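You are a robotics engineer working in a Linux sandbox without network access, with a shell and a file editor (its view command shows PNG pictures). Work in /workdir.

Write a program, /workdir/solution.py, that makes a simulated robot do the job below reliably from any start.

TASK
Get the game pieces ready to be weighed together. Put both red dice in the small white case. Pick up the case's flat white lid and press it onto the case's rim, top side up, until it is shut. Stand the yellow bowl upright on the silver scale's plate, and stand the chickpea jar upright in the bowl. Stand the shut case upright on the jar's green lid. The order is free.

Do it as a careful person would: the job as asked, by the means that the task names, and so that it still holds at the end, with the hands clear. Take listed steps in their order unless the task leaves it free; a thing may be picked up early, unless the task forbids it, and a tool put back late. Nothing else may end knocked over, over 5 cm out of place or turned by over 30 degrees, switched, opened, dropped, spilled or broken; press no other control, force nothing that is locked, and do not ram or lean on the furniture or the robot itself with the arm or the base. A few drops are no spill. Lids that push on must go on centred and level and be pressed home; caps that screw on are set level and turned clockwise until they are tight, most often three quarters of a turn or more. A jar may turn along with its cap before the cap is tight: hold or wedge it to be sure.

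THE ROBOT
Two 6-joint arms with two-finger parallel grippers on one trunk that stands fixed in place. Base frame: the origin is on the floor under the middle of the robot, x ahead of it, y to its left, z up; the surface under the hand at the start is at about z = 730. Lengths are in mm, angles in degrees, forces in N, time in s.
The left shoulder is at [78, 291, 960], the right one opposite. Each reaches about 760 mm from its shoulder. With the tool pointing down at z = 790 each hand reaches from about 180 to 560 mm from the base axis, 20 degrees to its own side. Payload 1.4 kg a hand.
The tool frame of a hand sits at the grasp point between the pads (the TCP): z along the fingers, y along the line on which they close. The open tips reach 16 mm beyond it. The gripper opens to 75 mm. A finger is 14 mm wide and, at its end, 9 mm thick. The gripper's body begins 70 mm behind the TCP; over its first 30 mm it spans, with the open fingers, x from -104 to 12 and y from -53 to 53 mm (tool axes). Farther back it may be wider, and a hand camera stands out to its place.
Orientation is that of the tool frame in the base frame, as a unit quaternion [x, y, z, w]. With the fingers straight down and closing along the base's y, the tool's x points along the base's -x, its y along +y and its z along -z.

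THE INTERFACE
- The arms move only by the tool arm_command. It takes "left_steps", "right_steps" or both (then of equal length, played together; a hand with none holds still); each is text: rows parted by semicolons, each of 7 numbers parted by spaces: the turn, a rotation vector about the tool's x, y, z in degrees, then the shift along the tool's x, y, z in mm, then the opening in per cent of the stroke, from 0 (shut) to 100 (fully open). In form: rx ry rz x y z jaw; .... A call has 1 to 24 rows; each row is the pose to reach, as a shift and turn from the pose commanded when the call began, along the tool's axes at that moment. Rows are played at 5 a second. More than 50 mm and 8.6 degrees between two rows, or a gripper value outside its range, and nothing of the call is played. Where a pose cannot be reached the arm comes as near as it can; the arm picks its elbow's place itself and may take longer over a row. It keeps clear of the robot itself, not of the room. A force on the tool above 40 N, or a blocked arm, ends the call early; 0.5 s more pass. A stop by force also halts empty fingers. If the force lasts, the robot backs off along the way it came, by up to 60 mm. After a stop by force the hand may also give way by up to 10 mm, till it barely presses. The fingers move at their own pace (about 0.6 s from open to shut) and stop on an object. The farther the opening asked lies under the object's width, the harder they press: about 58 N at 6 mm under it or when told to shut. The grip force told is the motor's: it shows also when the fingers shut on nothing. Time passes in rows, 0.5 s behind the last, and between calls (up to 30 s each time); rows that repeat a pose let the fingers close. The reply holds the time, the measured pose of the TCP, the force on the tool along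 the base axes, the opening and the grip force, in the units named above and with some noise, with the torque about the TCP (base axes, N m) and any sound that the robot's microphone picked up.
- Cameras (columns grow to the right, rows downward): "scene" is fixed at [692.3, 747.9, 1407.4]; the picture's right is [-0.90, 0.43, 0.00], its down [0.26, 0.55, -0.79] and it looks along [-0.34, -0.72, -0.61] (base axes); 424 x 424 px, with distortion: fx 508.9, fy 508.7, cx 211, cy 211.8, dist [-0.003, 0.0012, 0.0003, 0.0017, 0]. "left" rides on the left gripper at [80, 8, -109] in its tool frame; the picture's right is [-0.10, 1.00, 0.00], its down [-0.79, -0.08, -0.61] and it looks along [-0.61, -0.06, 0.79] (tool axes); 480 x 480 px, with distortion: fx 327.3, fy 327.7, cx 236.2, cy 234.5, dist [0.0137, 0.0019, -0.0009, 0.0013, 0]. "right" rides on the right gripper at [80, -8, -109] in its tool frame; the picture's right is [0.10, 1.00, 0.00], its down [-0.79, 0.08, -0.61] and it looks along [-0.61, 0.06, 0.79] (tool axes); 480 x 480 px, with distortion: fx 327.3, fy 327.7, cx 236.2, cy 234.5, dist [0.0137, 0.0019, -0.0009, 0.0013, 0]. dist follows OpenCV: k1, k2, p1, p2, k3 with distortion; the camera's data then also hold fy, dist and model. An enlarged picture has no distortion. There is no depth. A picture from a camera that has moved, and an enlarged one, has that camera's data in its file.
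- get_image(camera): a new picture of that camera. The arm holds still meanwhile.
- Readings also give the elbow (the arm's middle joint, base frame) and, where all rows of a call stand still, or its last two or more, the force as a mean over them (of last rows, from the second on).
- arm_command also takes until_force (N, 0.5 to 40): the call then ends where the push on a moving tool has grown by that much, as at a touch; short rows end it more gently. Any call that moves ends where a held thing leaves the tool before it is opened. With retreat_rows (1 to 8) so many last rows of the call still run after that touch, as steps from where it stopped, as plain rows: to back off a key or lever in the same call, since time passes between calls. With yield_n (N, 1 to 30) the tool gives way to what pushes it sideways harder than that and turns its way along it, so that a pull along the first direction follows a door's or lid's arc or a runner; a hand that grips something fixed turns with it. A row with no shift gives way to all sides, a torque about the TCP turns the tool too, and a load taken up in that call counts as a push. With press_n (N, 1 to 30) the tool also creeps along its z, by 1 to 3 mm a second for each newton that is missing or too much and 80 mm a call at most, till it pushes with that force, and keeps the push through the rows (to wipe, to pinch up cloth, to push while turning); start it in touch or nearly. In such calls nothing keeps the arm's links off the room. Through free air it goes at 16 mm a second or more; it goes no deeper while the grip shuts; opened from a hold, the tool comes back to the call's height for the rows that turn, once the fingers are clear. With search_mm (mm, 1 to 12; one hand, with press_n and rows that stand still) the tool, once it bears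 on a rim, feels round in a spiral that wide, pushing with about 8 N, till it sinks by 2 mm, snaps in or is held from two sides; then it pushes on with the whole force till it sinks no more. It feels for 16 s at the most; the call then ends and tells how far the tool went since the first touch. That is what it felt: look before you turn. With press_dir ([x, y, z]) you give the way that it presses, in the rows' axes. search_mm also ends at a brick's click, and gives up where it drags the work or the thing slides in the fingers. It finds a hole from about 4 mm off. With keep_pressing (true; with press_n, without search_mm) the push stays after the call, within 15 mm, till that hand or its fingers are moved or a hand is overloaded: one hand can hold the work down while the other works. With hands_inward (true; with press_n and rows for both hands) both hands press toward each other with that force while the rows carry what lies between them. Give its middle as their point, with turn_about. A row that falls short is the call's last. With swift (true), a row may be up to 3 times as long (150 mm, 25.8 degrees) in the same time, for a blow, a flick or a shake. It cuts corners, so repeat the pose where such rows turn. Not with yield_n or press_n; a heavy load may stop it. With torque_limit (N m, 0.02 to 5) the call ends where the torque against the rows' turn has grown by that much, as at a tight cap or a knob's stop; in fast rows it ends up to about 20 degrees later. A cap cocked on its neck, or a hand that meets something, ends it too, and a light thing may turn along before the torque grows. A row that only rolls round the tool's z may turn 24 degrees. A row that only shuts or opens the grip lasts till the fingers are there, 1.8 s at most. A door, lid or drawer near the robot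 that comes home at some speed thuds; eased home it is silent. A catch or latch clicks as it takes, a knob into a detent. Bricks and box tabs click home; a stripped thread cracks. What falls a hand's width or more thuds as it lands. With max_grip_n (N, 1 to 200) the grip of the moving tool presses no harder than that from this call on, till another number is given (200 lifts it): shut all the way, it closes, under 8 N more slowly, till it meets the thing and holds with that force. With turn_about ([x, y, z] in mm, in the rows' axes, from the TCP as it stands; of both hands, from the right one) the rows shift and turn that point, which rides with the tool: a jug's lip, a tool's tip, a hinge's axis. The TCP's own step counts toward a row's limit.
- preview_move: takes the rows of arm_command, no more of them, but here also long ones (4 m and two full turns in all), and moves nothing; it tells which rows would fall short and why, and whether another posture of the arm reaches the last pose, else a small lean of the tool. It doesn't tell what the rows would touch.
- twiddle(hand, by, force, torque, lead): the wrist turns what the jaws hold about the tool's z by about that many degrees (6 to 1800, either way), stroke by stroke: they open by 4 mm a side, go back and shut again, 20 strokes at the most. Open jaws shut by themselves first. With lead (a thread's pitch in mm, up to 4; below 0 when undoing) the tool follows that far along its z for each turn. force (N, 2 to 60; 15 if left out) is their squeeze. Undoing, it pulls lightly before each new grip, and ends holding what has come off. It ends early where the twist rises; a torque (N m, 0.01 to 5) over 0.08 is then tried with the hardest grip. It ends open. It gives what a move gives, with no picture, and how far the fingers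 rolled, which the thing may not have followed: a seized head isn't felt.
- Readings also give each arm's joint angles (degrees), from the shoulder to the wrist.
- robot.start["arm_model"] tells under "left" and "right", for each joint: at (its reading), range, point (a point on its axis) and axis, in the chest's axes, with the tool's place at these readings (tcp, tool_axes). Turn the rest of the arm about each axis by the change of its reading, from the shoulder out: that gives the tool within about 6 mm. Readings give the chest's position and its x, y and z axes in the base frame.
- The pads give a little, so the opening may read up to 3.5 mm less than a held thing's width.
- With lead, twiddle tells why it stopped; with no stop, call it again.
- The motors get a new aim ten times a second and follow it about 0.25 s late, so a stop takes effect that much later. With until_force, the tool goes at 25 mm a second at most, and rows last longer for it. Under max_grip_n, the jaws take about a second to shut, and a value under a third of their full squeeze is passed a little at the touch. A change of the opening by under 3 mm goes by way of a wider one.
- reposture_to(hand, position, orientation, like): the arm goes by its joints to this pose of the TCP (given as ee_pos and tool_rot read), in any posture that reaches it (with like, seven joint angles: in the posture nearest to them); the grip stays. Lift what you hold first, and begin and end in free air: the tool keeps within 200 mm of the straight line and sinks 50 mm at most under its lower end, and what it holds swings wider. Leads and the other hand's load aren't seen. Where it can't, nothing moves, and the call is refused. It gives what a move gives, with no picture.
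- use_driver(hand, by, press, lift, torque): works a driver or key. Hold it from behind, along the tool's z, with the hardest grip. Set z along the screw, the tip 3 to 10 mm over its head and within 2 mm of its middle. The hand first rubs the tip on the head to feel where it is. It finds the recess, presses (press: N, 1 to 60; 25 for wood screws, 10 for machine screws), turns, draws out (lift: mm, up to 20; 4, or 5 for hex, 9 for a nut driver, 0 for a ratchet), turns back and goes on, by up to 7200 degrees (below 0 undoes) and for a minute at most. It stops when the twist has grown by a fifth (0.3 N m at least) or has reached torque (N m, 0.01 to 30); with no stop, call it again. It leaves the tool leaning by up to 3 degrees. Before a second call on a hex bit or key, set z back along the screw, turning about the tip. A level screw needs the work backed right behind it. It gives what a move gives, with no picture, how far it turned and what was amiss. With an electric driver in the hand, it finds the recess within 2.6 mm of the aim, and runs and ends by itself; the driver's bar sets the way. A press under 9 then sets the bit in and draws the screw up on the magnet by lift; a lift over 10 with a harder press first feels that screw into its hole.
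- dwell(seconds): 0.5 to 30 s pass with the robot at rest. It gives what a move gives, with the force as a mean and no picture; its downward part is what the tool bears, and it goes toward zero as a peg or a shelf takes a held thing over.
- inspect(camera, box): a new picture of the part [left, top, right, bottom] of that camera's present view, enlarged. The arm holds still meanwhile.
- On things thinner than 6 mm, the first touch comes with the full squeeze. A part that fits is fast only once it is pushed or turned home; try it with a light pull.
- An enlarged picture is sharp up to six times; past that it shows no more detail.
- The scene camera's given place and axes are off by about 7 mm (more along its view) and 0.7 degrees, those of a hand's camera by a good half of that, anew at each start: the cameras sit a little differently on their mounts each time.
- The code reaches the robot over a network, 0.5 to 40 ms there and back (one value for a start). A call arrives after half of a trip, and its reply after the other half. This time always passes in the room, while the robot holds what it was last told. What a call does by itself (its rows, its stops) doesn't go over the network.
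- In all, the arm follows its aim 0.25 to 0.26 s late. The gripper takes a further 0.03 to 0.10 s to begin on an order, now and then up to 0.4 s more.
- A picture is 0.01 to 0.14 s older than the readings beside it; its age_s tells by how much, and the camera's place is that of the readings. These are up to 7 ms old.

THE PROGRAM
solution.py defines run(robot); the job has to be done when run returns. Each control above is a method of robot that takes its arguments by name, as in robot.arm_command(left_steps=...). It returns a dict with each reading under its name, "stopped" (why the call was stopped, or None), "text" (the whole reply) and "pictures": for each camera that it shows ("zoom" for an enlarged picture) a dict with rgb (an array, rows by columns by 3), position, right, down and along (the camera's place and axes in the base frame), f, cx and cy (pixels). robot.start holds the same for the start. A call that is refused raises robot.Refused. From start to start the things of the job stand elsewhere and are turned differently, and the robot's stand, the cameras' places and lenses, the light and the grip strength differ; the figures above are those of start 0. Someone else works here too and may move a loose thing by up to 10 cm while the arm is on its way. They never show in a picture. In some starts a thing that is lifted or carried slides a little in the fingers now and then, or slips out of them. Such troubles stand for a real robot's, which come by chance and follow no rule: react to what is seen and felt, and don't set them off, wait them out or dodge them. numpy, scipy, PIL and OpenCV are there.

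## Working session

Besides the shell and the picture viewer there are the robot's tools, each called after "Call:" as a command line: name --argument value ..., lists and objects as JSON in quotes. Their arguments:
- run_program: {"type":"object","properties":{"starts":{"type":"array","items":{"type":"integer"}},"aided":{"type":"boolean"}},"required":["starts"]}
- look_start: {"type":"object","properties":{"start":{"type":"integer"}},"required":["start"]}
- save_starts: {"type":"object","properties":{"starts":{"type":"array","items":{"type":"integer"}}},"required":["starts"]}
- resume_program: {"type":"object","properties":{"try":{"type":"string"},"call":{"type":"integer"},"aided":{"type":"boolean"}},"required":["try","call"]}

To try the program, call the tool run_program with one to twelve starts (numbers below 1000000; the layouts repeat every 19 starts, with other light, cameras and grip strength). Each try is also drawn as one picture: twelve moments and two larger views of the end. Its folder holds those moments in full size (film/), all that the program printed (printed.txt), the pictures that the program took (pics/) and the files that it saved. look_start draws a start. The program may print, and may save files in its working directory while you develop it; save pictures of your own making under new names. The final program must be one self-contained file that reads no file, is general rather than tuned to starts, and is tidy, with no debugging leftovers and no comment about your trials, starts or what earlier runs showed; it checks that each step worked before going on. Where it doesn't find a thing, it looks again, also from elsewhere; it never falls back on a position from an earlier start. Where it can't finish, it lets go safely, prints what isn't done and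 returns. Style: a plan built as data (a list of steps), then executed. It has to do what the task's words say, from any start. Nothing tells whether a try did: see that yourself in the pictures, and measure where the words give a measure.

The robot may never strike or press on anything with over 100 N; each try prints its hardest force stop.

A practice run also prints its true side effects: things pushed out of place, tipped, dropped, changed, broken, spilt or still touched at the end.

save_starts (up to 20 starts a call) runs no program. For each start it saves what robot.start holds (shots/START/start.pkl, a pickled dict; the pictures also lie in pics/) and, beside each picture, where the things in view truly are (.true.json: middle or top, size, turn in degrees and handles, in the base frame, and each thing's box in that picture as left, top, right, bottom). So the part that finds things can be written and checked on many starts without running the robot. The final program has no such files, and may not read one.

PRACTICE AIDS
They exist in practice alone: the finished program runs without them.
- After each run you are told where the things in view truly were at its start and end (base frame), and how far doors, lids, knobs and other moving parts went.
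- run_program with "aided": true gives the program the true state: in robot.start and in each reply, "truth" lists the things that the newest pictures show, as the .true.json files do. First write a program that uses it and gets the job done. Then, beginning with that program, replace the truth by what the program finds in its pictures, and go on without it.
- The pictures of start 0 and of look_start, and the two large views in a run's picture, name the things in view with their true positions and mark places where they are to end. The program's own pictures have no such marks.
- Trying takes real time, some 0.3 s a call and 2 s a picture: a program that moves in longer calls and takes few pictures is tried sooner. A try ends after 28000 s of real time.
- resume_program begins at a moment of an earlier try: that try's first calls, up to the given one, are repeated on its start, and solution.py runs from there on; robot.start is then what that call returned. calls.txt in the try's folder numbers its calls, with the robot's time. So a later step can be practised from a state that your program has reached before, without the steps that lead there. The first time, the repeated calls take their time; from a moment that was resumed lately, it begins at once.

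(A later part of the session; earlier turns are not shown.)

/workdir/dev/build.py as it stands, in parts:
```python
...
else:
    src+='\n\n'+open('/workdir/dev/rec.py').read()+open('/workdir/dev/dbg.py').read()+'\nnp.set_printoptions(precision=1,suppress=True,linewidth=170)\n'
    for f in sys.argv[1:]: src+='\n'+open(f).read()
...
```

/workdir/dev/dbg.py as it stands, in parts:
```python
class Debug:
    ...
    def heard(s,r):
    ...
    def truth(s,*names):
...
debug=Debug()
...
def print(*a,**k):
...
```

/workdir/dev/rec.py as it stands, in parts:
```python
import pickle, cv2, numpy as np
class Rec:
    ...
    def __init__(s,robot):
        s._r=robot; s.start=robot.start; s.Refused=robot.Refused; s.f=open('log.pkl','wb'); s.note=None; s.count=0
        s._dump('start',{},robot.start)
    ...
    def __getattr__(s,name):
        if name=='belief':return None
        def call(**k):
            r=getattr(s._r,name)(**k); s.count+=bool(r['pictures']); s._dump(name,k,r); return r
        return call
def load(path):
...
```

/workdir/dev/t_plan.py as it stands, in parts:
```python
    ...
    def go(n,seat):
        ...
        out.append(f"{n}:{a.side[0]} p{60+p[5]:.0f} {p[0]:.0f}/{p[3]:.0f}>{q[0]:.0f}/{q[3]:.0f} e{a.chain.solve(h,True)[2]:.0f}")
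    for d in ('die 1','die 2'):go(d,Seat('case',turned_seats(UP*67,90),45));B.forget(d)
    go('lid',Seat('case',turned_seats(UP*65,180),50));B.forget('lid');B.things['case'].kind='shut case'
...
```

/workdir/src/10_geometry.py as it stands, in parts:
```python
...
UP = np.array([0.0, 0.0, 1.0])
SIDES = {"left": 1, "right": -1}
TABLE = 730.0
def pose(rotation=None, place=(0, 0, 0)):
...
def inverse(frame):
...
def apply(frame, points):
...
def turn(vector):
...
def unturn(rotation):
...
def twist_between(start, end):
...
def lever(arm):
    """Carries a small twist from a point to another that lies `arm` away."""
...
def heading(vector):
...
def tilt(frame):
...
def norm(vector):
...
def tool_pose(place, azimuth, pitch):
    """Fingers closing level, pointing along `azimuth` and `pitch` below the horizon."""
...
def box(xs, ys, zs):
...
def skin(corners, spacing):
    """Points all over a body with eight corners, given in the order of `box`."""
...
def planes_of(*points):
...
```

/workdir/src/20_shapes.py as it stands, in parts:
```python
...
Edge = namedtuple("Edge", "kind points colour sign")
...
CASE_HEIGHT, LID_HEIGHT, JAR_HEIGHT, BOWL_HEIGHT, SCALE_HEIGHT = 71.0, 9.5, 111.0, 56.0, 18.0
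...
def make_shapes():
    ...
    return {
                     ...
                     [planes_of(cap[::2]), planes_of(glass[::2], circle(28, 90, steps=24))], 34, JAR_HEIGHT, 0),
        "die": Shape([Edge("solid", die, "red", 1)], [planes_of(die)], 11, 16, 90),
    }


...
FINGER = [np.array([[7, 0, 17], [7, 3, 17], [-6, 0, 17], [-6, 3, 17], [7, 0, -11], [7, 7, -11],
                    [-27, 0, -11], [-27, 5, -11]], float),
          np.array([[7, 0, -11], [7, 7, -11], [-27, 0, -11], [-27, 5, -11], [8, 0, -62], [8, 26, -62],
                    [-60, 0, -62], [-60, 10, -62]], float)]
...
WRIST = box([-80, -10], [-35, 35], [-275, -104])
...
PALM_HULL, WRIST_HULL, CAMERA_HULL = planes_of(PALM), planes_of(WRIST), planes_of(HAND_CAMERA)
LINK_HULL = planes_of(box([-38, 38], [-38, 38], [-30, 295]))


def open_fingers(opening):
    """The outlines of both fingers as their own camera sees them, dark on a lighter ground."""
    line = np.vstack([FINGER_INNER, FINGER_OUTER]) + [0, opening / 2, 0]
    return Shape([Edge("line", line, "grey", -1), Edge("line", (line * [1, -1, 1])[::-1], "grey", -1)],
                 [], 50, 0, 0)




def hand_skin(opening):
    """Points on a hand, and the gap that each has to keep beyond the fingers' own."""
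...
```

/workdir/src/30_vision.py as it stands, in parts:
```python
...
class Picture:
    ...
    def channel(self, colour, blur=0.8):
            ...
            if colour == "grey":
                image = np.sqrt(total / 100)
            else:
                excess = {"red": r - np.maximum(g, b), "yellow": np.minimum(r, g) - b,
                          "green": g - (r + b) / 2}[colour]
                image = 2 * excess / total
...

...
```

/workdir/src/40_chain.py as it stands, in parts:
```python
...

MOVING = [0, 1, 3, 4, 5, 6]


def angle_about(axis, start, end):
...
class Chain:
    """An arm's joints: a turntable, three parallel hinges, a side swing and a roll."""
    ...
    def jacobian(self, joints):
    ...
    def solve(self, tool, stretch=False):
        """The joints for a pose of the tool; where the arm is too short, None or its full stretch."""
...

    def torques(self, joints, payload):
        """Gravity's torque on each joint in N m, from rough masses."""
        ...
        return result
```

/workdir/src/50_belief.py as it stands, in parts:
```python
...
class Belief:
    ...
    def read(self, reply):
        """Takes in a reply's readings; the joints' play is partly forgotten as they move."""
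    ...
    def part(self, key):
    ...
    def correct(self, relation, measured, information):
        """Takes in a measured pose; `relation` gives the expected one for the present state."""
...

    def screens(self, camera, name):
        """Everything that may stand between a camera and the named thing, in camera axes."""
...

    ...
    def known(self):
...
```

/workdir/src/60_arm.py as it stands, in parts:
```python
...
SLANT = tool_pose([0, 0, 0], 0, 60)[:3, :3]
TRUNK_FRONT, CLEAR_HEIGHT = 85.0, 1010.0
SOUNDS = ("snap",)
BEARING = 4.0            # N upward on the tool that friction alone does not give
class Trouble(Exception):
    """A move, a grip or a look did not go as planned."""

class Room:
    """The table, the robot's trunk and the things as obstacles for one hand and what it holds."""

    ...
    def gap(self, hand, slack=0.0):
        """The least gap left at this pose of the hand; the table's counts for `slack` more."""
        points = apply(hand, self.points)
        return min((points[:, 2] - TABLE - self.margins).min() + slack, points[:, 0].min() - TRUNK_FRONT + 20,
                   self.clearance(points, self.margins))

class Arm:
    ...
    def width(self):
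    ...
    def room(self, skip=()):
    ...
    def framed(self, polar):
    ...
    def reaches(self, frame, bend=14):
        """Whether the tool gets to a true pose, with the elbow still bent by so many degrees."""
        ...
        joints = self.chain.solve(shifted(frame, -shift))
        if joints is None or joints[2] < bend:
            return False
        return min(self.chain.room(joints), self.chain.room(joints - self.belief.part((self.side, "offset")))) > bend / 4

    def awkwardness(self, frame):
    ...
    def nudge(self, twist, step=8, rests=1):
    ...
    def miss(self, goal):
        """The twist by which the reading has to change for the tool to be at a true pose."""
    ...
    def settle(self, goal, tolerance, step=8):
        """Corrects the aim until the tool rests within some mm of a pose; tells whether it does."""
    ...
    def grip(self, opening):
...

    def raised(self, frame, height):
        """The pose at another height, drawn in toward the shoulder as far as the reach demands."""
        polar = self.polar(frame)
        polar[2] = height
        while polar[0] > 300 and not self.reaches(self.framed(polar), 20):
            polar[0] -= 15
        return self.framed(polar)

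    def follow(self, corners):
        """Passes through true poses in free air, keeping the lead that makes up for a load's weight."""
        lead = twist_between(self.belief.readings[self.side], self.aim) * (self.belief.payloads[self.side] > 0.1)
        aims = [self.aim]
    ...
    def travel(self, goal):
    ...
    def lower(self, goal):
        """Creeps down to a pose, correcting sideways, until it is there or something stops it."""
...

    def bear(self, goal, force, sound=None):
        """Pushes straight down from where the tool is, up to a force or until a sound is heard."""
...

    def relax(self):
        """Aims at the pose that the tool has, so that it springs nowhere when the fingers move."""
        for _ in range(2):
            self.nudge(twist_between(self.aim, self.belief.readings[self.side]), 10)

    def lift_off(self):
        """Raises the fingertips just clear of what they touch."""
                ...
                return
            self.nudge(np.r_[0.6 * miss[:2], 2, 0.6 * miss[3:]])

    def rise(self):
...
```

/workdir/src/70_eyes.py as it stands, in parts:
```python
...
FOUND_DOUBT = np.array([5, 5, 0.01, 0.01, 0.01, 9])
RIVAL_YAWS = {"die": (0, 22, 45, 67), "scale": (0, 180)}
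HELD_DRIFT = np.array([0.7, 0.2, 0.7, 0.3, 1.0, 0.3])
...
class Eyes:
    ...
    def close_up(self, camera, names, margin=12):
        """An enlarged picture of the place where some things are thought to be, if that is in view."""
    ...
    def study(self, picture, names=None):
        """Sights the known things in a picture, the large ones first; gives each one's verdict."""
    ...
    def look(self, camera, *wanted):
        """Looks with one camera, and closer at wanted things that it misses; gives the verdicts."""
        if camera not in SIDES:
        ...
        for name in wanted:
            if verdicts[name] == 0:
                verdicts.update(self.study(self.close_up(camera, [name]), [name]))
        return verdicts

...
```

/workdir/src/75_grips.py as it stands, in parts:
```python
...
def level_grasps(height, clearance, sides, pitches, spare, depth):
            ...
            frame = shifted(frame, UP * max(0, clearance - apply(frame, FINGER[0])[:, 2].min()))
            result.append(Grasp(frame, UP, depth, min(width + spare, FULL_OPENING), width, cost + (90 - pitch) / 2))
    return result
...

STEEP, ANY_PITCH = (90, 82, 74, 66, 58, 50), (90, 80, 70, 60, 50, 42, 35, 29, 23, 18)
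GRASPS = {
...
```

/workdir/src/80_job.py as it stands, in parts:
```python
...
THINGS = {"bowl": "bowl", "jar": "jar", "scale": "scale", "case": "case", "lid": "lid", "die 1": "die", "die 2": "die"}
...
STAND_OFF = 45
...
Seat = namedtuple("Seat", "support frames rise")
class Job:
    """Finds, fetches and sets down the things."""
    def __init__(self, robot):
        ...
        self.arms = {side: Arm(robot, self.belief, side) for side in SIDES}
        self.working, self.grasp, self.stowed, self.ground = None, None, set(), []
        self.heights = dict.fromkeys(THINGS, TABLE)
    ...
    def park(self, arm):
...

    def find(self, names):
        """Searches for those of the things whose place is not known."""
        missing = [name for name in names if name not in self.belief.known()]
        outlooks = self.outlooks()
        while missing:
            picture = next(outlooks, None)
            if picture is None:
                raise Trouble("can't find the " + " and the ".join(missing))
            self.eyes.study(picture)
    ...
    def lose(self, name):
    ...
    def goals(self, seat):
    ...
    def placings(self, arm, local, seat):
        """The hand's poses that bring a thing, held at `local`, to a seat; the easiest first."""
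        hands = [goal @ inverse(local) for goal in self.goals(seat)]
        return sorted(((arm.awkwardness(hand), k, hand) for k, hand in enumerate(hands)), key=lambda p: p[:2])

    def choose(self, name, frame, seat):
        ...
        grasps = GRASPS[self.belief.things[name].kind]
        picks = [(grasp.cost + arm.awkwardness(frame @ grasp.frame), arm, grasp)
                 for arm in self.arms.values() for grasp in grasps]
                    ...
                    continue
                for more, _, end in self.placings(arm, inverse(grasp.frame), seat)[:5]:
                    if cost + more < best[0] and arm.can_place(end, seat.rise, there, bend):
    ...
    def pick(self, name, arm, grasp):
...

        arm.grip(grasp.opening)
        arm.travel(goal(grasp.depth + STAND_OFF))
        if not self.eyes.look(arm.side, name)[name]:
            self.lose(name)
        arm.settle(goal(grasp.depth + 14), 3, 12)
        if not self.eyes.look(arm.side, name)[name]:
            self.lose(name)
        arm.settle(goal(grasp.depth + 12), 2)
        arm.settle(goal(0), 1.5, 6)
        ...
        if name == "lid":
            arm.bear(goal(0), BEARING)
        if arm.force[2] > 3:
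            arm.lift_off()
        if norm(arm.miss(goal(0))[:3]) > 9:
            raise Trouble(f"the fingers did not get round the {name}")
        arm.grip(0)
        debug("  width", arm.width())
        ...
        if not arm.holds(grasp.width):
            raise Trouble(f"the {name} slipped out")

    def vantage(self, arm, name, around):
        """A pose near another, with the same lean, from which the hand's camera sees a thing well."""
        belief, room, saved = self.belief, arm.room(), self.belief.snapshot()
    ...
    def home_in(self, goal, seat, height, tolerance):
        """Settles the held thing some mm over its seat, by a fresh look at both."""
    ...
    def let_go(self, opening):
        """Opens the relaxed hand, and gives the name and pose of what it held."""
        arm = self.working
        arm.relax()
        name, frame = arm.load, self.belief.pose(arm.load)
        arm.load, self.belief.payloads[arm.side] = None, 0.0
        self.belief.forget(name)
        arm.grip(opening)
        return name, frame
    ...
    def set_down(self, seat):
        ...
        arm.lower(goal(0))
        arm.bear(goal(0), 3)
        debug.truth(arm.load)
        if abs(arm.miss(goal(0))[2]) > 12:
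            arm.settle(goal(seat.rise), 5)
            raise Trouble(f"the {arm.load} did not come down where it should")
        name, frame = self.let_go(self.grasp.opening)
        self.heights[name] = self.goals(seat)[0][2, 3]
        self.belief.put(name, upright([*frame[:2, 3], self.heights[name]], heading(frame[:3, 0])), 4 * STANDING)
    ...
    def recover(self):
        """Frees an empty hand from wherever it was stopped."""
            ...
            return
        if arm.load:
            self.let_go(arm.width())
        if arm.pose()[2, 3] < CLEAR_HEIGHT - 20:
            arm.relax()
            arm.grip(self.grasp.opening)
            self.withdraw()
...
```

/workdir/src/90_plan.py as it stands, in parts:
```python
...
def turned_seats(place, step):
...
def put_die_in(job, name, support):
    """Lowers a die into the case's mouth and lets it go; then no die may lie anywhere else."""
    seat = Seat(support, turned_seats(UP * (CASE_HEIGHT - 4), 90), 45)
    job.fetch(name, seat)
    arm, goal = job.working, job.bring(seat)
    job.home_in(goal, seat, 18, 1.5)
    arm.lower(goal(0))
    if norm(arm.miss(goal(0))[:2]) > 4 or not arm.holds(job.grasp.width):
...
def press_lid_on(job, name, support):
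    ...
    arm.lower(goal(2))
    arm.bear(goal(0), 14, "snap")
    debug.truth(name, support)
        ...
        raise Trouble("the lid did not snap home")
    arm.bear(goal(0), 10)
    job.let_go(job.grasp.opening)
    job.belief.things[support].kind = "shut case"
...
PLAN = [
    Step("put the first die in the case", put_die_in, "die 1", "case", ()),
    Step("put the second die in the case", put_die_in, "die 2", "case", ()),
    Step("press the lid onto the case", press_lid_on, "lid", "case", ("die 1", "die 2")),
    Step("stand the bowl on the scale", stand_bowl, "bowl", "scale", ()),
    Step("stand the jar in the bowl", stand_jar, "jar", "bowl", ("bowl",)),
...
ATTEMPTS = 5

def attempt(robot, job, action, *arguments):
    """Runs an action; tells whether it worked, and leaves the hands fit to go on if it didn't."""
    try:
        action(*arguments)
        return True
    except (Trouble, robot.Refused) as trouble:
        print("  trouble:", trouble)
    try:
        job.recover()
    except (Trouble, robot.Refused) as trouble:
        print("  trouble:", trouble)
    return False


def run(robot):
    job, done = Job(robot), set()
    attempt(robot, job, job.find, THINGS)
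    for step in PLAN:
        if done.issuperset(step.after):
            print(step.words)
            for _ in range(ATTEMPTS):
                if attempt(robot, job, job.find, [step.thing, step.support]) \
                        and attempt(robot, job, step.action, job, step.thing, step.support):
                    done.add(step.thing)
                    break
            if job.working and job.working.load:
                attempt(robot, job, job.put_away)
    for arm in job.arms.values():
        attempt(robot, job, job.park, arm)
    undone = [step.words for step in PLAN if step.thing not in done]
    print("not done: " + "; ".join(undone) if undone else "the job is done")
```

```bash
cd /workdir/dev; cat > t_stiff.py <<'E'
from lib import *
for run in sys.argv[1:]:
  L=load('/workdir/runs/'+run);st=L[0][2]
  for side in SIDES:
    C=Chain(st,side);rd=lambda r:pose(Rotation.from_quat(r[side+'_tool_rot']).as_matrix(),r[side+'_ee_pos']);aim=rd(st)
    for i,(n,k,r,_) in enumerate(L[1:]):
        if n!='arm_command' or side+'_steps' not in k:continue
        rows=k[side+'_steps'].split(';');v=np.array(rows[-1].split(),float);aim=aim@pose(turn(v[:3]),v[3:6])
        if 'out of reach' in r['text'] or r['stopped']:break
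        q=np.array(r[side+'_joint angles'])[MOVING];J=C.jacobian(q);dq=C.solve(aim,True)-C.solve(rd(r),True)
        w=np.r_[np.array(r[side+'_ft_force'])/1000*180/np.pi,r[side+'_torque']]
        if r[side+'_ft_force'][2]>3.4 and i%2: print(run,i,side[0],np.array(r[side+'_ft_force']),'q',q[1:4].round(),'dq',dq[1:5],'tau',(J.T@w)[1:5],'k',(-(J.T@w)/np.radians(dq))[1:4].round(),'tw',twist_between(rd(r),aim).round(1))
E
python3 t_stiff.py 011_start0 011_start2 009_start0 010_start0 008_start0 2>&1 | cut -c5-220| head -50
```

```text
start0 17 l [-2.7  0.8  5.9] q [46. 96. 38.] dq [ 1.25  0.65 -1.54 -0.39] tau [-1.48  0.16  0.89  0.08] k [ 68. -14.  33.] tw [ -2.9   0.2 -10.4  -0.3   0.4   0.1]
start0 41 l [ 1.5 -1.3  4.4] q [59. 53. 68.] dq [ 0.94  0.99 -1.03 -0.13] tau [-2.19 -1.47 -0.3   0.09] k [134.  85. -17.] tw [ -1.    3.  -11.6   0.6   0.7  -0.2]
start2 19 r [-0.5 -0.4  6.6] q [57. 74. 52.] dq [ 1.62  0.72 -1.92 -0.68] tau [-2.47 -0.92  0.48 -0.01] k [87. 74. 14.] tw [ -1.7  -1.9 -14.7   0.1   0.8  -0.3]
start2 75 r [-0.3 -0.9  4.3] q [40. 88. 58.] dq [ 1.07  0.2  -0.42 -0.27] tau [-1.35 -0.46  0.45  0.08] k [ 73. 134.  61.] tw [-0.9 -2.3 -7.2 -0.3  0.8 -0.1]
start0 61 l [-2.5  0.1  4.7] q [47. 94. 40.] dq [ 0.66  0.51 -0.07  0.08] tau [-1.12  0.23  0.8   0.03] k [ 97. -26. 662.] tw [-5.7  0.9 -5.4  0.3  1.1 -0.2]
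start0 101 l [-7.3  2.5  5.1] q [67. 54. 59.] dq [ 1.83  0.23 -1.59  0.55] tau [-0.88  1.14  1.78 -0.2 ] k [  28. -290.   64.] tw [ -1.    1.6 -16.6   0.7   0.3   0.4]
start0 131 l [ 2.3 -2.8  5.8] q [60. 51. 70.] dq [ 1.01  1.08 -2.01  0.28] tau [-3.   -2.16 -0.59 -0.02] k [170. 115. -17.] tw [  1.1   0.1 -13.    0.3  -0.1  -0.1]
start0 135 l [-0.5  0.4  6.1] q [59. 52. 69.] dq [ 2.76 -0.64 -1.29  0.41] tau [-2.55 -1.08  0.42 -0.04] k [ 53. -97.  19.] tw [  2.   -0.1 -19.6   0.9   0.3  -0.2]
start0 137 l [-4.4  5.   7.4] q [60. 50. 70.] dq [ 3.07  0.38 -2.6   0.46] tau [-2.26  0.31  1.97  0.06] k [ 42. -47.  43.] tw [  1.8   0.4 -26.7   0.9   0.2  -0.1]
start0 141 l [-5.4  4.7 11.2] q [60. 50. 70.] dq [ 3.11  1.72 -4.08  0.5 ] tau [-3.85 -0.35  2.25 -0.09] k [71. 12. 32.] tw [  0.6   0.1 -32.9   0.9   0.2  -0.3]
start0 145 l [ 2.5 -3.5 14.1] q [60. 51. 69.] dq [ 3.66  2.2  -4.92  0.39] tau [-6.69 -4.03 -0.37 -0.02] k [105. 105.  -4.] tw [  0.5   1.  -39.4   1.    0.4  -0.3]
start0 147 l [-0.4 -1.  15.2] q [60. 51. 69.] dq [ 4.63  1.99 -5.32  0.23] tau [-6.63 -3.22  0.6  -0.08] k [82. 93.  6.] tw [ -0.1   0.9 -46.4   1.1   0.7  -0.2]
start0 149 l [ 0.6 -1.3 16.6] q [60. 50. 70.] dq [ 5.1   2.62 -6.23  0.09] tau [-7.34 -3.72  0.48  0.07] k [82. 81.  4.] tw [ -0.9   1.7 -53.1   1.1   1.   -0.2]
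start0 153 l [ 1.  -1.5 20.1] q [60. 51. 69.] dq [ 5.91  2.71 -6.76 -0.08] tau [-8.92 -4.56  0.53  0.1 ] k [86. 96.  4.] tw [ -1.8   2.4 -60.    1.3   1.3   0. ]
start0 247 l [-5.8  3.1  3.8] q [63. 56. -2.] dq [ 1.99  0.43  2.01 -0.25] tau [-1.71 -0.03  0.45 -0.1 ] k [ 49.   4. -13.] tw [ -9.4   6.  -32.9   2.3   3.8  -0.2]
start0 249 l [-3.1  1.5  5.7] q [63. 56. -2.] dq [ 2.13  1.    2.26 -0.04] tau [-3.31 -1.56 -0.4   0.05] k [89. 90. 10.] tw [-12.9   7.1 -39.5   2.8   4.6  -0. ]
start0 17 r [ 0.5 -0.3  4.1] q [45. 96. 36.] dq [ 1.15  0.44 -0.2   0.05] tau [-1.5  -0.72  0.09  0.22] k [75. 93. 26.] tw [-2.3 -6.  -8.4 -1.3  0.5  0.1]
start0 13 l [-2.6  0.3  3.8] q [68. 54. 60.] dq [ 1.18  0.19 -0.62  0.35] tau [-1.16  0.03  0.75 -0.16] k [56. -8. 70.] tw [ -3.    1.2 -10.6   0.6   0.6  -0.4]
start0 51 l [ 1.5 -2.4  6.2] q [58. 54. 68.] dq [ 1.75  0.4  -0.8  -0.24] tau [-3.04 -2.03 -0.38  0.  ] k [ 99. 288. -27.] tw [ -3.1   1.4 -15.4   0.8   1.1   0. ]
start0 85 l [ 2.6 -2.1  6. ] q [60. 53. 69.] dq [ 1.25  1.42 -1.77 -1.01] tau [-3.12 -2.19 -0.57  0.17] k [143.  89. -18.] tw [ -3.4   0.7 -16.4  -0.    1.4  -0.1]
start0 87 l [ 2.3 -0.4  7. ] q [60. 53. 69.] dq [ 1.51  1.5  -1.92 -0.94] tau [-3.41 -2.06 -0.25  0.36] k [129.  79.  -7.] tw [ -4.5   0.4 -18.7   0.2   1.4  -0.1]
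start0 89 l [ 3.3 -2.6  8.7] q [59. 53. 68.] dq [ 2.08  1.96 -2.7  -1.07] tau [-4.39 -2.97 -0.64  0.27] k [121.  87. -14.] tw [ -5.2   0.8 -25.3   0.2   1.7  -0.2]
start0 91 l [ 1.9 -1.3  9.1] q [59. 54. 68.] dq [ 2.7   1.6  -2.6  -1.05] tau [-4.31 -2.55 -0.19  0.29] k [91. 91. -4.] tw [ -5.5   1.3 -28.6   0.5   1.9  -0. ]
start0 93 l [-2.8  3.5 10. ] q [60. 53. 68.] dq [ 3.59  1.5  -2.98 -1.07] tau [-3.78 -0.91  1.41  0.2 ] k [60. 35. 27.] tw [ -5.7   2.1 -35.3   0.8   2.2   0.2]
start0 97 l [-2.1  2.6 13.9] q [60. 53. 69.] dq [ 4.68  1.82 -3.92 -1.08] tau [-5.71 -2.1   1.24  0.22] k [70. 66. 18.] tw [ -6.7   3.  -45.4   1.1   2.6   0.1]
start0 99 l [ 0.2 -0.9 17.4] q [60. 53. 69.] dq [ 5.34  2.21 -4.71 -1.08] tau [-7.86 -4.    0.37  0.12] k [ 84. 103.   5.] tw [ -7.    4.1 -52.3   1.3   2.7   0.2]
start0 101 l [-3.   3.3 17.1] q [60. 53. 69.] dq [ 5.59  2.48 -5.12 -1.08] tau [-6.88 -2.39  1.7   0.24] k [70. 55. 19.] tw [ -7.6   4.5 -55.5   1.4   2.8   0.2]
start0 103 l [-3.3  3.1 19.2] q [60. 52. 69.] dq [ 5.9   3.48 -6.29 -1.05] tau [-7.85 -2.86  1.76  0.21] k [76. 47. 16.] tw [ -8.5   5.9 -62.2   1.5   2.9   0.1]
start0 107 l [ 1.1 -1.5 23.1] q [60. 54. 68.] dq [ 7.15  3.43 -7.13 -1.23] tau [-10.33  -5.32   0.51   0.27] k [83. 89.  4.] tw [ -9.7   6.2 -72.    1.7   3.3  -0.1]
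start0 109 l [-3.8  2.8 24.6] q [60. 53. 68.] dq [ 7.97  3.42 -7.69 -1.37] tau [-10.05  -3.82   2.12   0.22] k [72. 64. 16.] tw [-10.3   6.8 -78.7   1.8   3.5  -0.2]
start0 59 l [-1.2  0.6  6.3] q [47. 94. 39.] dq [ 1.68  1.15 -0.18 -0.16] tau [-1.93 -0.47  0.59  0.18] k [ 66.  24. 190.] tw [-13.7   1.2 -13.2   0.4   2.6  -0.1]
start0 61 l [ 3.3 -0.7  8.7] q [47. 94. 39.] dq [ 2.4   1.58 -0.11 -0.25] tau [-3.73 -2.65 -0.39  0.07] k [  89.   96. -213.] tw [-19.9   2.4 -18.3   0.5   3.9  -0. ]
start0 63 l [ 4.2 -0.8 12.3] q [47. 94. 39.] dq [ 3.12  1.89  0.09 -0.42] tau [-5.14 -3.52 -0.41  0.17] k [ 95. 107. 260.] tw [-25.7   3.3 -22.8   0.6   5.1  -0.1]
start0 15 r [-1.5 -3.4  4.2] q [45. 96. 36.] dq [ 1.34  0.22 -0.29 -0.09] tau [-0.72  0.75  1.03 -0.03] k [  31. -198.  203.] tw [-2.6 -4.7 -9.1 -1.1  0.6 -0.1]
start0 17 r [0.  1.8 7.2] q [45. 96. 36.] dq [ 2.06  0.71 -0.76 -0.18] tau [-2.84 -1.79 -0.09  0.02] k [ 79. 144.  -7.] tw [ -3.9  -8.8 -15.2  -1.8   1.   -0.2]
start0 19 r [0.3 0.4 9.6] q [46. 96. 36.] dq [ 2.69  1.16 -1.12 -0.21] tau [-3.43 -1.72  0.28  0.05] k [73. 85. 14.] tw [ -5.1 -12.9 -20.5  -2.4   1.3  -0.2]
start0 21 r [-1.  -2.2 10.7] q [46. 96. 36.] dq [ 3.1   1.86 -1.78 -0.22] tau [-3.27 -0.81  0.97  0.24] k [61. 25. 31.] tw [ -7.  -16.3 -25.1  -2.8   1.5   0. ]
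```

```bash
cd /workdir
python3 - <<'E'
import re
def sub(f,a,b,n=1):
    s=open(f).read();assert s.count(a)>=1,(f,a);open(f,'w').write(s.replace(a,b) if n==0 else s.replace(a,b,n))
f='src/20_shapes.py'
sub(f,'''                 [], 50, 0, 0)




''','''                 [], 50, 0, 0)


''')
sub(f,'''LINK_HULL = planes_of(box([-38, 38], [-38, 38], [-30, 295]))
''','''LINK_HULL = planes_of(box([-38, 38], [-38, 38], [-30, 295]))
# The beam that carries the shoulders, and the parts of a hand that the robot keeps away from it.
BEAM_FRONT, BEAM_TOP, BEAM_MARGIN = 160.0, 855.0, 12.0
HAND_OUTLINE = np.vstack([skin(box([-90, 8], [-53, 53], [-107, -45]), 25), skin(WRIST, 40),
                          skin(box([30, 88], [-16, 16], [-130, -110]), 30), box([-8, 8], [-35, 35], [-15, 16])])
''')
sub(f,'''def open_fingers(opening):''','''def beam_gap(points):
    ahead, above = points[:, 0] - BEAM_FRONT, points[:, 2] - BEAM_TOP
    return np.where((ahead > 0) & (above > 0), np.hypot(ahead, above), np.maximum(ahead, above)).min()


def open_fingers(opening):''')
sub(f,'Edge("solid", die, "red", 1)','Edge("solid", die, "dark red", 1)')
f='src/30_vision.py'
sub(f,'''                image = np.sqrt(total / 100)
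''','''                image = np.sqrt(total / 100)
            elif colour == "dark red":
                image = self.channel("red", blur) - 0.3 * self.channel("grey", blur)
''')
f='src/40_chain.py'
sub(f,'''MOVING = [0, 1, 3, 4, 5, 6]
''','''MOVING = [0, 1, 3, 4, 5, 6]
SPRINGS = np.array([80, 80, 80, 10, 10, 10])          # N m per radian
''')
sub(f,'''    def torques(self''','''    def give(self, joints, force):
        """How far the joints' aims have to lead for the tool to push with a force."""
        return np.degrees(np.degrees(self.jacobian(joints)[:3].T) @ force / 1000 / SPRINGS)

    def torques(self''')
f='src/50_belief.py'
sub(f,'''    def screens(self, camera, name):''','''    def touch(self, side, height):
        """Takes in that a hand's lowest fingertip rests on a level surface."""
        tips = np.vstack([(FINGER[0] + [0, self.openings[side] / 2, 0]) * [1, sign, 1] for sign in (-1, 1)])
        tip = pose(None, tips[apply(self.pose(side), tips)[:, 2].argmin()])

        def relation():
            hand, slope = self.hand(side)
            return hand @ tip, lever(hand[:3, :3] @ tip[:3, 3]) @ slope

        measured = relation()[0]
        debug("   touch", round(measured[2, 3] - height, 1))
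        measured[2, 3] = height
        self.correct(relation, measured, np.diag([0, 0, 1 / 1.5 ** 2, 0, 0, 0]))

    def screens(self, camera, name):''')
f='src/60_arm.py'
sub(f,'TRUNK_FRONT, CLEAR_HEIGHT = 85.0, 1010.0','CLEAR_HEIGHT, TIGHTEST_ELBOW = 1000.0, 135')
sub(f,"the robot's trunk","the robot's beam")
sub(f,'''+ slack, points[:, 0].min() - TRUNK_FRONT + 20,
''','''+ slack, beam_gap(points) + slack,
''')
sub(f,"the table's counts for","the table's and the beam's count for")
sub(f,'''        if joints is None or joints[2] < bend:
            return False
        return min(self.chain.room(joints), self.chain.room(joints - self.belief.part((self.side, "offset")))) > bend / 4
''','''        if joints is None or not bend < joints[2] < TIGHTEST_ELBOW:
            return False
        joints = joints - self.belief.part((self.side, "offset"))
        if frame[0, 3] < 320 and beam_gap(apply(self.chain.pose(joints), HAND_OUTLINE)) < BEAM_MARGIN + bend / 3:
            return False
        return self.chain.room(joints) > bend / 4
''')
s=open(f).read()
a=s.index('    def raised(');b=s.index('    def follow(')
s=s[:a]+'''    def raised(self, frame, height):
        """The pose at another height, drawn in, put out or less steep as far as the arm demands."""
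        polar = self.polar(frame)
        polar[2] = height
        for reach, lean in RAISED_CHANGES:
            result = self.framed(polar + [reach, 0, 0, 0, 0, lean, 0])
            if self.reaches(result, 20):
                return result
        return self.framed(polar)

'''+s[b:]
a=s.index('    def bear(');b=s.index('    def relax(')
s=s[:a]+'''    def bear(self, force, sound=None):
        """Presses straight down, harder and harder, up to a force or until a sound is heard."""
        start = self.belief.readings[self.side][2, 3]
        for _ in range(int(force / 2) + 6):
            if self.force[2] > force or sound in self.heard or self.belief.readings[self.side][2, 3] < start - 12:
                break
            aimed, lead = self.chain.solve(self.aim, True), self.chain.give(self.belief.joints[self.side], -2 * UP)
            self.nudge(twist_between(self.chain.pose(aimed), self.chain.pose(aimed + lead)), 5)
        debug("   bear", _, round(start - self.belief.readings[self.side][2, 3], 1), self.force, self.heard)

'''+s[b:]
s=s.replace('''        for _ in range(2):
            self.nudge(twist_between(self.aim, self.belief.readings[self.side]), 10)
''','''        self.nudge(twist_between(self.aim, self.belief.readings[self.side]), 10, 2)
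''')
s=s.replace('''SOUNDS = (''','''RAISED_CHANGES = sorted(itertools.product([30, 60, *range(0, -200, -15)], [0, -10, -20, -30, -45]),
                        key=lambda change: abs(change[0]) - 8 * change[1])
SOUNDS = (''')
s=s.replace('''                return
            self.nudge(np.r_[0.6 * miss[:2], 2, 0.6 * miss[3:]])''','''                return
            self.nudge(np.r_[0.6 * miss[:2], 2.5, 0.6 * miss[3:]])''')
open(f,'w').write(s)
f='src/75_grips.py'
sub(f,'cost + (90 - pitch) / 2))','cost + abs(90 - pitch) / 2))')
sub(f,'STEEP, ANY_PITCH = (90, 82, 74, 66, 58, 50), (90, 80,','STEEP, ANY_PITCH = (120, 110, 100, 90, 82, 74, 66, 58, 50), (110, 100, 90, 80,')
f='src/80_job.py'
sub(f,'self.working, self.grasp, self.stowed, self.ground = None, None, set(), []','self.working, self.grasp, self.ground, self.failed = None, None, [], []')
sub(f,'''        hands = [goal @ inverse(local) for goal in self.goals(seat)]
        return sorted(((arm.awkwardness(hand), k, hand) for k, hand in enumerate(hands)), key=lambda p: p[:2])
''','''        grip, result = inverse(local), []
        for k, goal in enumerate(self.goals(seat)):
            hand = goal @ grip
            if abs(hand[2, 1] - grip[2, 1]) < 0.12:
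                result.append((arm.awkwardness(hand) + tilt(seat.frames[k]) / 2, k, hand))
        return sorted(result, key=lambda placing: placing[:2])

    def misgivings(self, name, arm, grasp):
        """A cost on grips like those that have failed on this thing."""
        return 30 * sum(norm(twist_between(grasp.frame, frame)[3:]) < 25
                        for thing, side, frame in self.failed if (thing, side) == (name, arm.side))
''')
sub(f,'picks = [(grasp.cost + arm.awkwardness(frame @ grasp.frame), arm, grasp)','picks = [(grasp.cost + arm.awkwardness(frame @ grasp.frame) + self.misgivings(name, arm, grasp), arm, grasp)')
sub(f,'seat)[:5]:','seat)[:10]:')
sub(f,'''        arm.grip(grasp.opening)
        arm.travel(goal(grasp.depth + STAND_OFF))
        if not self.eyes.look(arm.side, name)[name]:
            self.lose(name)
        arm.settle(goal(grasp.depth + 14), 3, 12)
        if not self.eyes.look(arm.side, name)[name]:
            self.lose(name)
''','''        def aim():
            if not self.eyes.look(arm.side, name)[name]:
                self.failed.pop()
                self.lose(name)

        self.failed.append((name, arm.side, grasp.frame))
        arm.grip(grasp.opening)
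        arm.travel(goal(grasp.depth + STAND_OFF))
        aim()
        arm.settle(goal(grasp.depth + 14), 3, 12)
        aim()
''')
sub(f,'''            arm.bear(goal(0), BEARING)
        if arm.force[2] > 3:
            arm.lift_off()
        if norm(arm.miss(goal(0))[:3]) > 9:
            raise Trouble(f"the fingers did not get round the {name}")
''','''            arm.bear(BEARING)
        if norm(arm.miss(goal(0))[:3]) > 9:
            raise Trouble(f"the fingers did not get round the {name}")
        if arm.force[2] > BEARING and grasp.depth < 20:
            belief.touch(arm.side, TABLE)
        if arm.force[2] > 3:
            arm.lift_off()
''')
sub(f,'''            raise Trouble(f"the {name} slipped out")

    def vantage''','''            raise Trouble(f"the {name} slipped out")
        self.failed.pop()

    def vantage''')
sub(f,'''        """Opens the relaxed hand, and gives the name and pose of what it held."""
        arm = self.working
        arm.relax()
''','''        """Opens the hand, and gives the name and pose of what it held."""
        arm = self.working
''')
sub(f,'''        arm.bear(goal(0), 3)
        debug.truth(arm.load)
''','''        arm.bear(3)
        debug.truth(arm.load)
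''')
sub(f,'''        name, frame = self.let_go(self.grasp.opening)
''','''        arm.relax()
        name, frame = self.let_go(self.grasp.opening)
''')
sub(f,'''        if arm.load:
            self.let_go(arm.width())
        if arm.pose()[2, 3] < CLEAR_HEIGHT - 20:
            arm.relax()
''','''        arm.relax()
        if arm.load:
            self.let_go(arm.width())
        if arm.pose()[2, 3] < CLEAR_HEIGHT - 20:
''')
sub(f,'''    def find(self, names):
        """Searches for those of the things whose place is not known."""
        missing = [name for name in names if name not in self.belief.known()]
        outlooks = self.outlooks()
''','''    def survey(self):
        """Finds all the things, and ties the hands' cameras to them."""
        self.find(THINGS, itertools.chain([self.eyes.views["scene"]], self.outlooks()))
        for side in SIDES:
            self.eyes.look(side)

    def find(self, names, outlooks=None):
        """Searches for those of the things whose place is not known."""
        missing = [name for name in names if name not in self.belief.known()]
        outlooks = outlooks or self.outlooks()
''')
sub(f,'''raise Trouble("can't find the "''','''raise Missing("can't find the "''')
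sub('src/60_arm.py','''class Room:''','''class Missing(Trouble):
    """A thing is to be seen from nowhere."""


class Room:''')
f='src/70_eyes.py'
sub(f,'''            if verdicts[name] == 0:
                verdicts.update(self.study(self.close_up(camera, [name]), [name]))
''','''            if verdicts[name] == 0 or verdicts[name] and self.belief.things[name].kind in FINE:
                verdicts[name] = self.study(self.close_up(camera, [name]), [name]).get(name) or verdicts[name]
''')
sub(f,'''RIVAL_YAWS =''','''FINE = ("die", "lid", "case")
RIVAL_YAWS =''')
sub(f,"and closer at wanted things that it misses;","and closer at small or missed things among the wanted;")
f='src/90_plan.py'
sub(f,'''    """Lowers a die into the case's mouth and lets it go; then no die may lie anywhere else."""
    seat = Seat(support, turned_seats(UP * (CASE_HEIGHT - 4), 90), 45)
''','''    """Lets a die go just over the case's mouth, the fingers staying out of it; then it may lie nowhere else."""
    leans = [np.zeros(3)] + [axis * lean for axis in np.eye(3)[:2] for lean in (-30, -15, 15, 30)]
    seat = Seat(support, [frame @ pose(turn(lean)) @ pose(None, -8 * UP) for lean in leans
                          for frame in turned_seats(UP * (CASE_HEIGHT + 10), 90)], 40)
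''')
sub(f,'job.home_in(goal, seat, 18, 1.5)\n    arm.lower(goal(0))','job.home_in(goal, seat, 12, 1.5)\n    arm.lower(goal(1))\n    debug.truth(name, support)')
sub(f,'arm.bear(goal(0), 14, "snap")','arm.bear(14, "snap")')
sub(f,'''    arm.bear(goal(0), 10)
''','''    arm.bear(10)
    arm.relax()
''')
s=open(f).read()
a=s.index('def attempt(')
s=s[:a]+'''def attempt(robot, job, action, *arguments):
    """Runs an action and gives its trouble, if any; it leaves the hands fit to go on."""
    try:
        action(*arguments)
        return None
    except (Trouble, robot.Refused) as trouble:
        print("  trouble:", trouble)
        try:
            job.recover()
        except (Trouble, robot.Refused) as further:
            print("  trouble:", further)
        return trouble


def run(robot):
    job, done = Job(robot), set()
    attempt(robot, job, job.survey)
    for step in PLAN:
        if done.issuperset(step.after):
            print(step.words)
            for _ in range(ATTEMPTS):
                trouble = attempt(robot, job, job.find, [step.thing, step.support]) \\
                    or attempt(robot, job, step.action, job, step.thing, step.support)
                if trouble is None:
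                    done.add(step.thing)
                if trouble is None or isinstance(trouble, Missing):
                    break
            if job.working and job.working.load:
                attempt(robot, job, job.put_away)
    for arm in job.arms.values():
        attempt(robot, job, job.park, arm)
    undone = [step.words for step in PLAN if step.thing not in done]
    print("not done: " + "; ".join(undone) if undone else "the job is done")
'''
open(f,'w').write(s)
f='dev/t_plan.py'
sub(f,"go(d,Seat('case',turned_seats(UP*67,90),45))","go(d,Seat('case',[f@pose(turn(l))@pose(None,-8*UP) for l in [np.zeros(3)]+[a*l for a in np.eye(3)[:2] for l in (-30,-15,15,30)] for f in turned_seats(UP*81,90)],40))")
sub(f,"    out=[]\n","    out=[];print('   ',{n:(*B.pose(n)[:2,3].round().astype(int).tolist(),round(heading(B.pose(n)[:3,0]))) for n in ('die 1','die 2','case','lid','jar')})\n")
sub('dev/rec.py',"        def call(**k):\n","        def call(**k):\n            if time.time()-s.t0>1700:raise SystemError('dev time limit')\n")
sub('dev/rec.py',"import pickle, cv2","import time, pickle, cv2")
sub('dev/rec.py',"s.count=0","s.count=0; s.t0=time.time()")
E
cd dev; (timeout 500 python3 t_plan.py 'range(0,10)' > /tmp/p1.txt 2>&1 &) ; timeout 500 python3 t_plan.py 'range(10,19)' > /tmp/p2.txt 2>&1; sleep 15; cat /tmp/p1.txt /tmp/p2.txt
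```

```text
    {'die 1': (227, 29, -3), 'die 2': (419, 227, 85), 'case': (392, -15, 104), 'lid': (503, 107, -135), 'jar': (631, 216, -16)}
0 die 1:l p100 318/55>457/58 e45 | die 2:l p90 364/7>456/-33 e54 | lid:l p90 482/69>456/-33 e55 | bowl:r p90 428/-16>568/-75 e43 | jar:l p29 567/7>684/2 e58 | case:r p42 434/64>623/4 e55 3
    {'die 1': (447, -85, 146), 'die 2': (479, -16, -151), 'case': (416, -215, 162), 'lid': (420, 0, -90), 'jar': (418, 277, 75)}
1 die 1:r p90 441/27>364/-32 e93 | die 2:r p82 503/-5>363/-32 e103 | lid:r p90 467/50>364/-32 e94 | bowl:r p75 481/0>592/57 e36 | jar:l p35 354/-58>660/4 e60 | case:r p35 361/60>641/5 e62 5
    {'die 1': (378, -119, 159), 'die 2': (279, 55, 111), 'case': (324, -57, 17), 'lid': (426, 30, -135), 'jar': (462, 138, 108)}
2 die 1:r p90 365/-51>357/-26 e95 | die 2:r p90 415/-38>357/-26 e95 | lid:l p90 453/-9>442/-20 e61 | bowl:r p90 396/-4>500/27 e44 | jar:r p60 588/1>528/-2 e74 | case:r p60 356/65>528/-2 e62 3
    {'die 1': (430, -49, -94), 'die 2': (542, 229, -114), 'case': (387, -28, 31), 'lid': (535, 139, -135), 'jar': (759, 218, 116)}
3 die 1 FAIL | die 2:l p82 484/-16>460/-14 e66 | lid:l p82 499/-26>460/-14 e68 | bowl:r p60 449/-8>626/-23 e34 | jar:l p29 694/3>688/4 e55 | RELAY0r[460.   0.] | case:r p35 493/-38>651/2 e57 18
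    {'die 1': (317, -65, 2), 'die 2': (284, -26, -169), 'case': (418, -25, 77), 'lid': (484, 88, -135), 'jar': (664, 285, -85)}
4 die 1:r p90 347/50>450/40 e59 | die 2:l p82 393/-24>481/29 e56 | lid:l p82 471/-19>481/29 e57 | bowl:r p90 399/2>553/-52 e21 | jar:l p29 595/7>679/-1 e61 | case:r p42 445/40>599/5 e68 3
    {'die 1': (422, -190, 121), 'die 2': (303, -24, 161), 'case': (509, -198, 179), 'lid': (430, 6, -90), 'jar': (525, 255, 5)}
5 die 1:r p82 375/14>457/-14 e68 | die 2:r p82 365/23>457/-14 e68 | lid:r p90 479/51>458/-14 e50 | bowl:r p60 531/-25>619/-31 e45 | jar:l p35 459/26>665/3 e57 | case:r p35 458/77>651/5 e56 4
    {'die 1': (190, -87, -41), 'die 2': (399, 11, 19), 'case': (389, 81, -140), 'lid': (452, 43, -135), 'jar': (547, 154, 177)}
6 die 1 FAIL | die 2:l p90 444/-31>393/-16 e82 | lid:l p90 467/-12>393/-16 e83 | bowl:r p90 308/3>524/-32 e19 | jar:r p42 657/-1>555/3 e93 | case:r p50 496/-9>556/-2 e71 12
    {'die 1': (215, -120, -105), 'die 2': (373, 45, -160), 'case': (346, -30, 20), 'lid': (421, 74, -135), 'jar': (632, 84, -111)}
7 die 1:r p100 237/-64>393/-23 e67 | die 2:l p100 404/59>437/-21 e37 | lid:l p90 424/-13>435/-21 e65 | bowl:r p90 331/-12>504/33 e48 | jar:l p42 603/-0>638/3 e57 | case:r p60 387/-24>538/4 e57 2
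    {'die 1': (251, -331, 46), 'die 2': (364, -326, -130), 'case': (399, -258, 172), 'lid': (506, -280, -180), 'jar': (678, -184, 93)}
8 die 1 FAIL | die 2:r p100 305/-35>341/-15 e87 | lid:r p90 445/-3>340/-15 e101 | bowl:r p90 316/-2>457/8 e56 | jar:r p50 621/7>465/1 e110 | case:r p70 337/-15>468/-4 e68 7
    {'die 1': (377, -160, -32), 'die 2': (533, -185, -41), 'case': (467, -202, -20), 'lid': (560, -280, -180), 'jar': (716, -175, 64)}
9 die 1:r p90 345/34>417/-34 e74 | die 2:r p90 485/35>417/-34 e74 | lid:r p82 497/-2>416/-34 e86 | bowl:r p90 262/-17>492/22 e44 | jar:r p42 659/-7>513/3 e106 | case:r p60 413/-34>515/3 e68 1
    {'die 1': (362, -39, -152), 'die 2': (278, -121, -131), 'case': (409, -171, 26), 'lid': (380, 24, -90), 'jar': (472, 169, -74)}
10 die 1:r p90 397/-13>370/6 e90 | die 2:r p90 280/10>370/6 e90 | lid:r p90 454/45>370/6 e91 | bowl:r p75 563/-28>582/-34 e27 | jar:l p42 425/-27>614/-2 e70 | case:l p42 578/-11>614/-2 e61 4
    {'die 1': (413, -124, 162), 'die 2': (340, -25, -100), 'case': (363, -148, -40), 'lid': (503, -8, -135), 'jar': (473, 93, -125)}
11 die 1:r p100 394/-45>339/23 e89 | die 2:r p90 391/36>337/24 e101 | lid:r p58 524/12>336/-68 e122 | bowl:r p90 364/6>542/-58 e47 | jar:r p50 562/-4>592/-1 e65 | case:r p50 336/-68>592/4 e53 4
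    {'die 1': (380, -38, 73), 'die 2': (320, -47, -143), 'case': (351, -100, -133), 'lid': (423, 27, -135), 'jar': (597, 223, -115)}
12 die 1:r p90 412/34>351/13 e96 | die 2:l p74 429/0>490/11 e68 | lid:r p82 485/3>350/13 e107 | bowl:r p90 322/-8>498/-25 e44 | jar:l p35 533/-2>669/1 e55 | case:r p60 351/-79>524/-2 e64 3
    {'die 1': (569, 93, -67), 'die 2': (523, 300, 150), 'case': (489, 23, -127), 'lid': (578, 182, -135), 'jar': (742, 325, 96)}
13 die 1:l p66 545/-45>505/-4 e77 | die 2:l p90 461/-30>505/-4 e58 | lid:l p74 527/-32>506/-4 e61 | bowl:l p48 546/-16>661/-32 e42 | jar:l p29 673/4>694/-1 e51 | RELAY0r[460.   0.] | case:l p29 492/38>694/-1 e42 7
    {'die 1': (472, -109, -103), 'die 2': (394, 77, -127), 'case': (417, 17, 37), 'lid': (566, -1, -135), 'jar': (626, 121, 90)}
14 die 1:r p82 452/-38>474/-5 e59 | die 2:l p74 397/-3>451/-15 e84 | lid:r p58 581/15>471/-5 e102 | bowl:r p60 379/2>620/30 e44 | jar:r p29 696/-7>650/4 e74 | RELAY0r[460.   0.] | case:r p35 493/-38>651/4 e56 7
    {'die 1': (379, 20, -128), 'die 2': (477, 54, 9), 'case': (402, -32, -120), 'lid': (544, 149, -135), 'jar': (551, 292, -26)}
15 die 1:l p66 419/3>471/14 e89 | die 2:l p82 482/40>474/14 e59 | lid:l p82 504/-28>474/14 e61 | bowl:r p60 411/3>622/32 e42 | jar:l p29 483/36>687/4 e56 | case:r p35 431/-69>655/2 e54 5
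    {'die 1': (211, -37, -32), 'die 2': (424, -69, -119), 'case': (320, -84, 56), 'lid': (445, 50, -135), 'jar': (550, 153, -124)}
16 die 1 FAIL | die 2:r p90 429/29>336/16 e101 | lid:r p74 516/3>334/16 e121 | bowl:r p90 384/-12>514/-38 e45 | jar:r p42 659/-2>550/2 e95 | case:l p29 460/-69>671/4 e58 13
    {'die 1': (397, -42, -159), 'die 2': (416, 195, 170), 'case': (364, 37, 122), 'lid': (512, 116, -135), 'jar': (620, 268, -39)}
17 die 1:l p82 477/-24>399/-17 e91 | die 2:l p90 369/6>400/-17 e79 | lid:l p90 487/67>400/-17 e80 | bowl:r p75 311/-8>591/50 e32 | jar:l p29 551/-6>688/-4 e55 | case:r p42 452/75>636/3 e47 4
    {'die 1': (383, 57, -178), 'die 2': (537, 180, 132), 'case': (418, -2, 14), 'lid': (590, 124, -135), 'jar': (778, 279, 138)}
18 die 1:l p82 402/39>466/-36 e64 | die 2:l p82 489/-34>466/-36 e64 | lid:l p66 553/-27>464/-36 e89 | bowl:r p48 499/11>661/25 e43 | jar:l p18 708/5>738/-1 e40 | case:r p29 462/65>688/5 e46 4
```

```bash
cd /workdir; cat > dev/x_body.py <<'E'
def run(robot):
    job=Job(robot);B=job.belief;rng=np.random.default_rng(int(abs(robot.start['left_ee_pos'][0]*100)));out=[]
    job.park(job.arms['right']);arm=job.arms['left'];arm.travel(tool_pose([380,200,900],-15,70))
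    while len(out)<600:
        pol=np.r_[rng.uniform(150,480),rng.uniform(-60,25),rng.uniform(745,1000),0,0,0,0];place=arm.framed(pol)[:3,3]
        f=tool_pose(place,pol[1]+rng.normal(0,30),rng.uniform(18,110))
        j=arm.chain.solve(f)
        if arm.chain.room(j)<3 or j[2]<128 or beam_gap(apply(f,HAND_OUTLINE))<8:continue
        s=inverse(arm.aim)@f
        r=robot._r.preview_move(left_steps=' '.join(f'{v:.2f}' for v in (*unturn(s[:3,:3]),*s[:3,3],60)))
        out.append((f,j,r['text']))
    pickle.dump(out,open('body.pkl','wb'))
E
python3 dev/build.py dev/x_body.py
```

```text
(no output)
```

Call:
run_program --starts '[0,1]' --aided true

```text
start 0: the program ran to its end; ended at 19 s after 602 calls; force stops 0; side effects: none; picture: runs/013_start0/film.png
truly, at the start (base frame, mm): dice middle [227.0, 29.0, 738.0], turned -3.0 degrees; small case middle [392.0, -15.0, 765.0], turned 104.0 degrees; dice middle [419.0, 227.0, 738.0], turned 85.0 degrees; bowl middle [511.0, -261.0, 758.0], turned -19.0 degrees; kitchen scale pan top [648.0, -68.0, 748.0], turned -135.0 degrees; chickpea jar middle [631.0, 216.0, 784.0], turned -16.0 degrees; chickpea jar lid middle [631.0, 216.0, 834.0], turned -16.0 degrees; small case lid middle [503.0, 107.0, 735.0], turned -135.0 degrees; kitchen scale tare button middle [536.0, -34.0, 749.0], slid to -0.0 (shut 0.0, open 2.0); kitchen scale middle [636.0, -56.0, 739.0], turned -135.0 degrees
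truly, at the end (base frame, mm): dice middle [227.0, 29.0, 738.0], turned -3.0 degrees; small case middle [392.0, -15.0, 765.0], turned 104.0 degrees; dice middle [419.0, 227.0, 738.0], turned 85.0 degrees; bowl middle [511.0, -261.0, 758.0], turned -19.0 degrees; kitchen scale pan top [648.0, -68.0, 748.0], turned -135.0 degrees; chickpea jar middle [631.0, 216.0, 784.0], turned -16.0 degrees; chickpea jar lid middle [631.0, 216.0, 834.0], turned -16.0 degrees; small case lid middle [503.0, 107.0, 735.0], turned -135.0 degrees; kitchen scale tare button middle [536.0, -34.0, 749.0], slid to -0.0 (shut 0.0, open 2.0); kitchen scale middle [636.0, -56.0, 739.0], turned -135.0 degrees
truly, parts that move: kitchen scale tare button slides from 0 (shut) to 2 (open) mm: -0 at the start, -0 to -0 on the way, -0 at the end

start 1: the program ran to its end; ended at 9 s after 602 calls; force stops 0; side effects: none; picture: runs/013_start1/film.png
truly, at the start (base frame, mm): dice middle [447.0, -85.0, 738.0], turned 146.0 degrees; small case middle [416.0, -215.0, 765.0], turned 162.0 degrees; dice middle [479.0, -16.0, 738.0], turned -151.0 degrees; bowl middle [550.0, -281.0, 758.0], turned 25.0 degrees; kitchen scale pan top [647.0, -21.0, 748.0], turned -90.0 degrees; chickpea jar middle [418.0, 277.0, 784.0], turned 75.0 degrees; chickpea jar lid middle [418.0, 277.0, 834.0], turned 75.0 degrees; small case lid middle [420.0, 0.0, 735.0], turned -90.0 degrees; kitchen scale tare button middle [543.0, -76.0, 749.0], slid to -0.0 (shut 0.0, open 2.0)
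truly, at the end (base frame, mm): dice middle [447.0, -85.0, 738.0], turned 146.0 degrees; small case middle [416.0, -215.0, 765.0], turned 162.0 degrees; dice middle [479.0, -16.0, 738.0], turned -151.0 degrees; bowl middle [550.0, -281.0, 758.0], turned 25.0 degrees; kitchen scale pan top [647.0, -21.0, 748.0], turned -90.0 degrees; chickpea jar middle [418.0, 277.0, 784.0], turned 75.0 degrees; chickpea jar lid middle [418.0, 277.0, 834.0], turned 75.0 degrees; small case lid middle [420.0, 0.0, 735.0], turned -90.0 degrees; kitchen scale tare button middle [543.0, -76.0, 749.0], slid to -0.0 (shut 0.0, open 2.0); kitchen scale middle [629.0, -21.0, 739.0], turned -90.0 degrees
truly, parts that move: kitchen scale tare button slides from 0 (shut) to 2 (open) mm: -0 at the start, -0 to -0 on the way, -0 at the end
```

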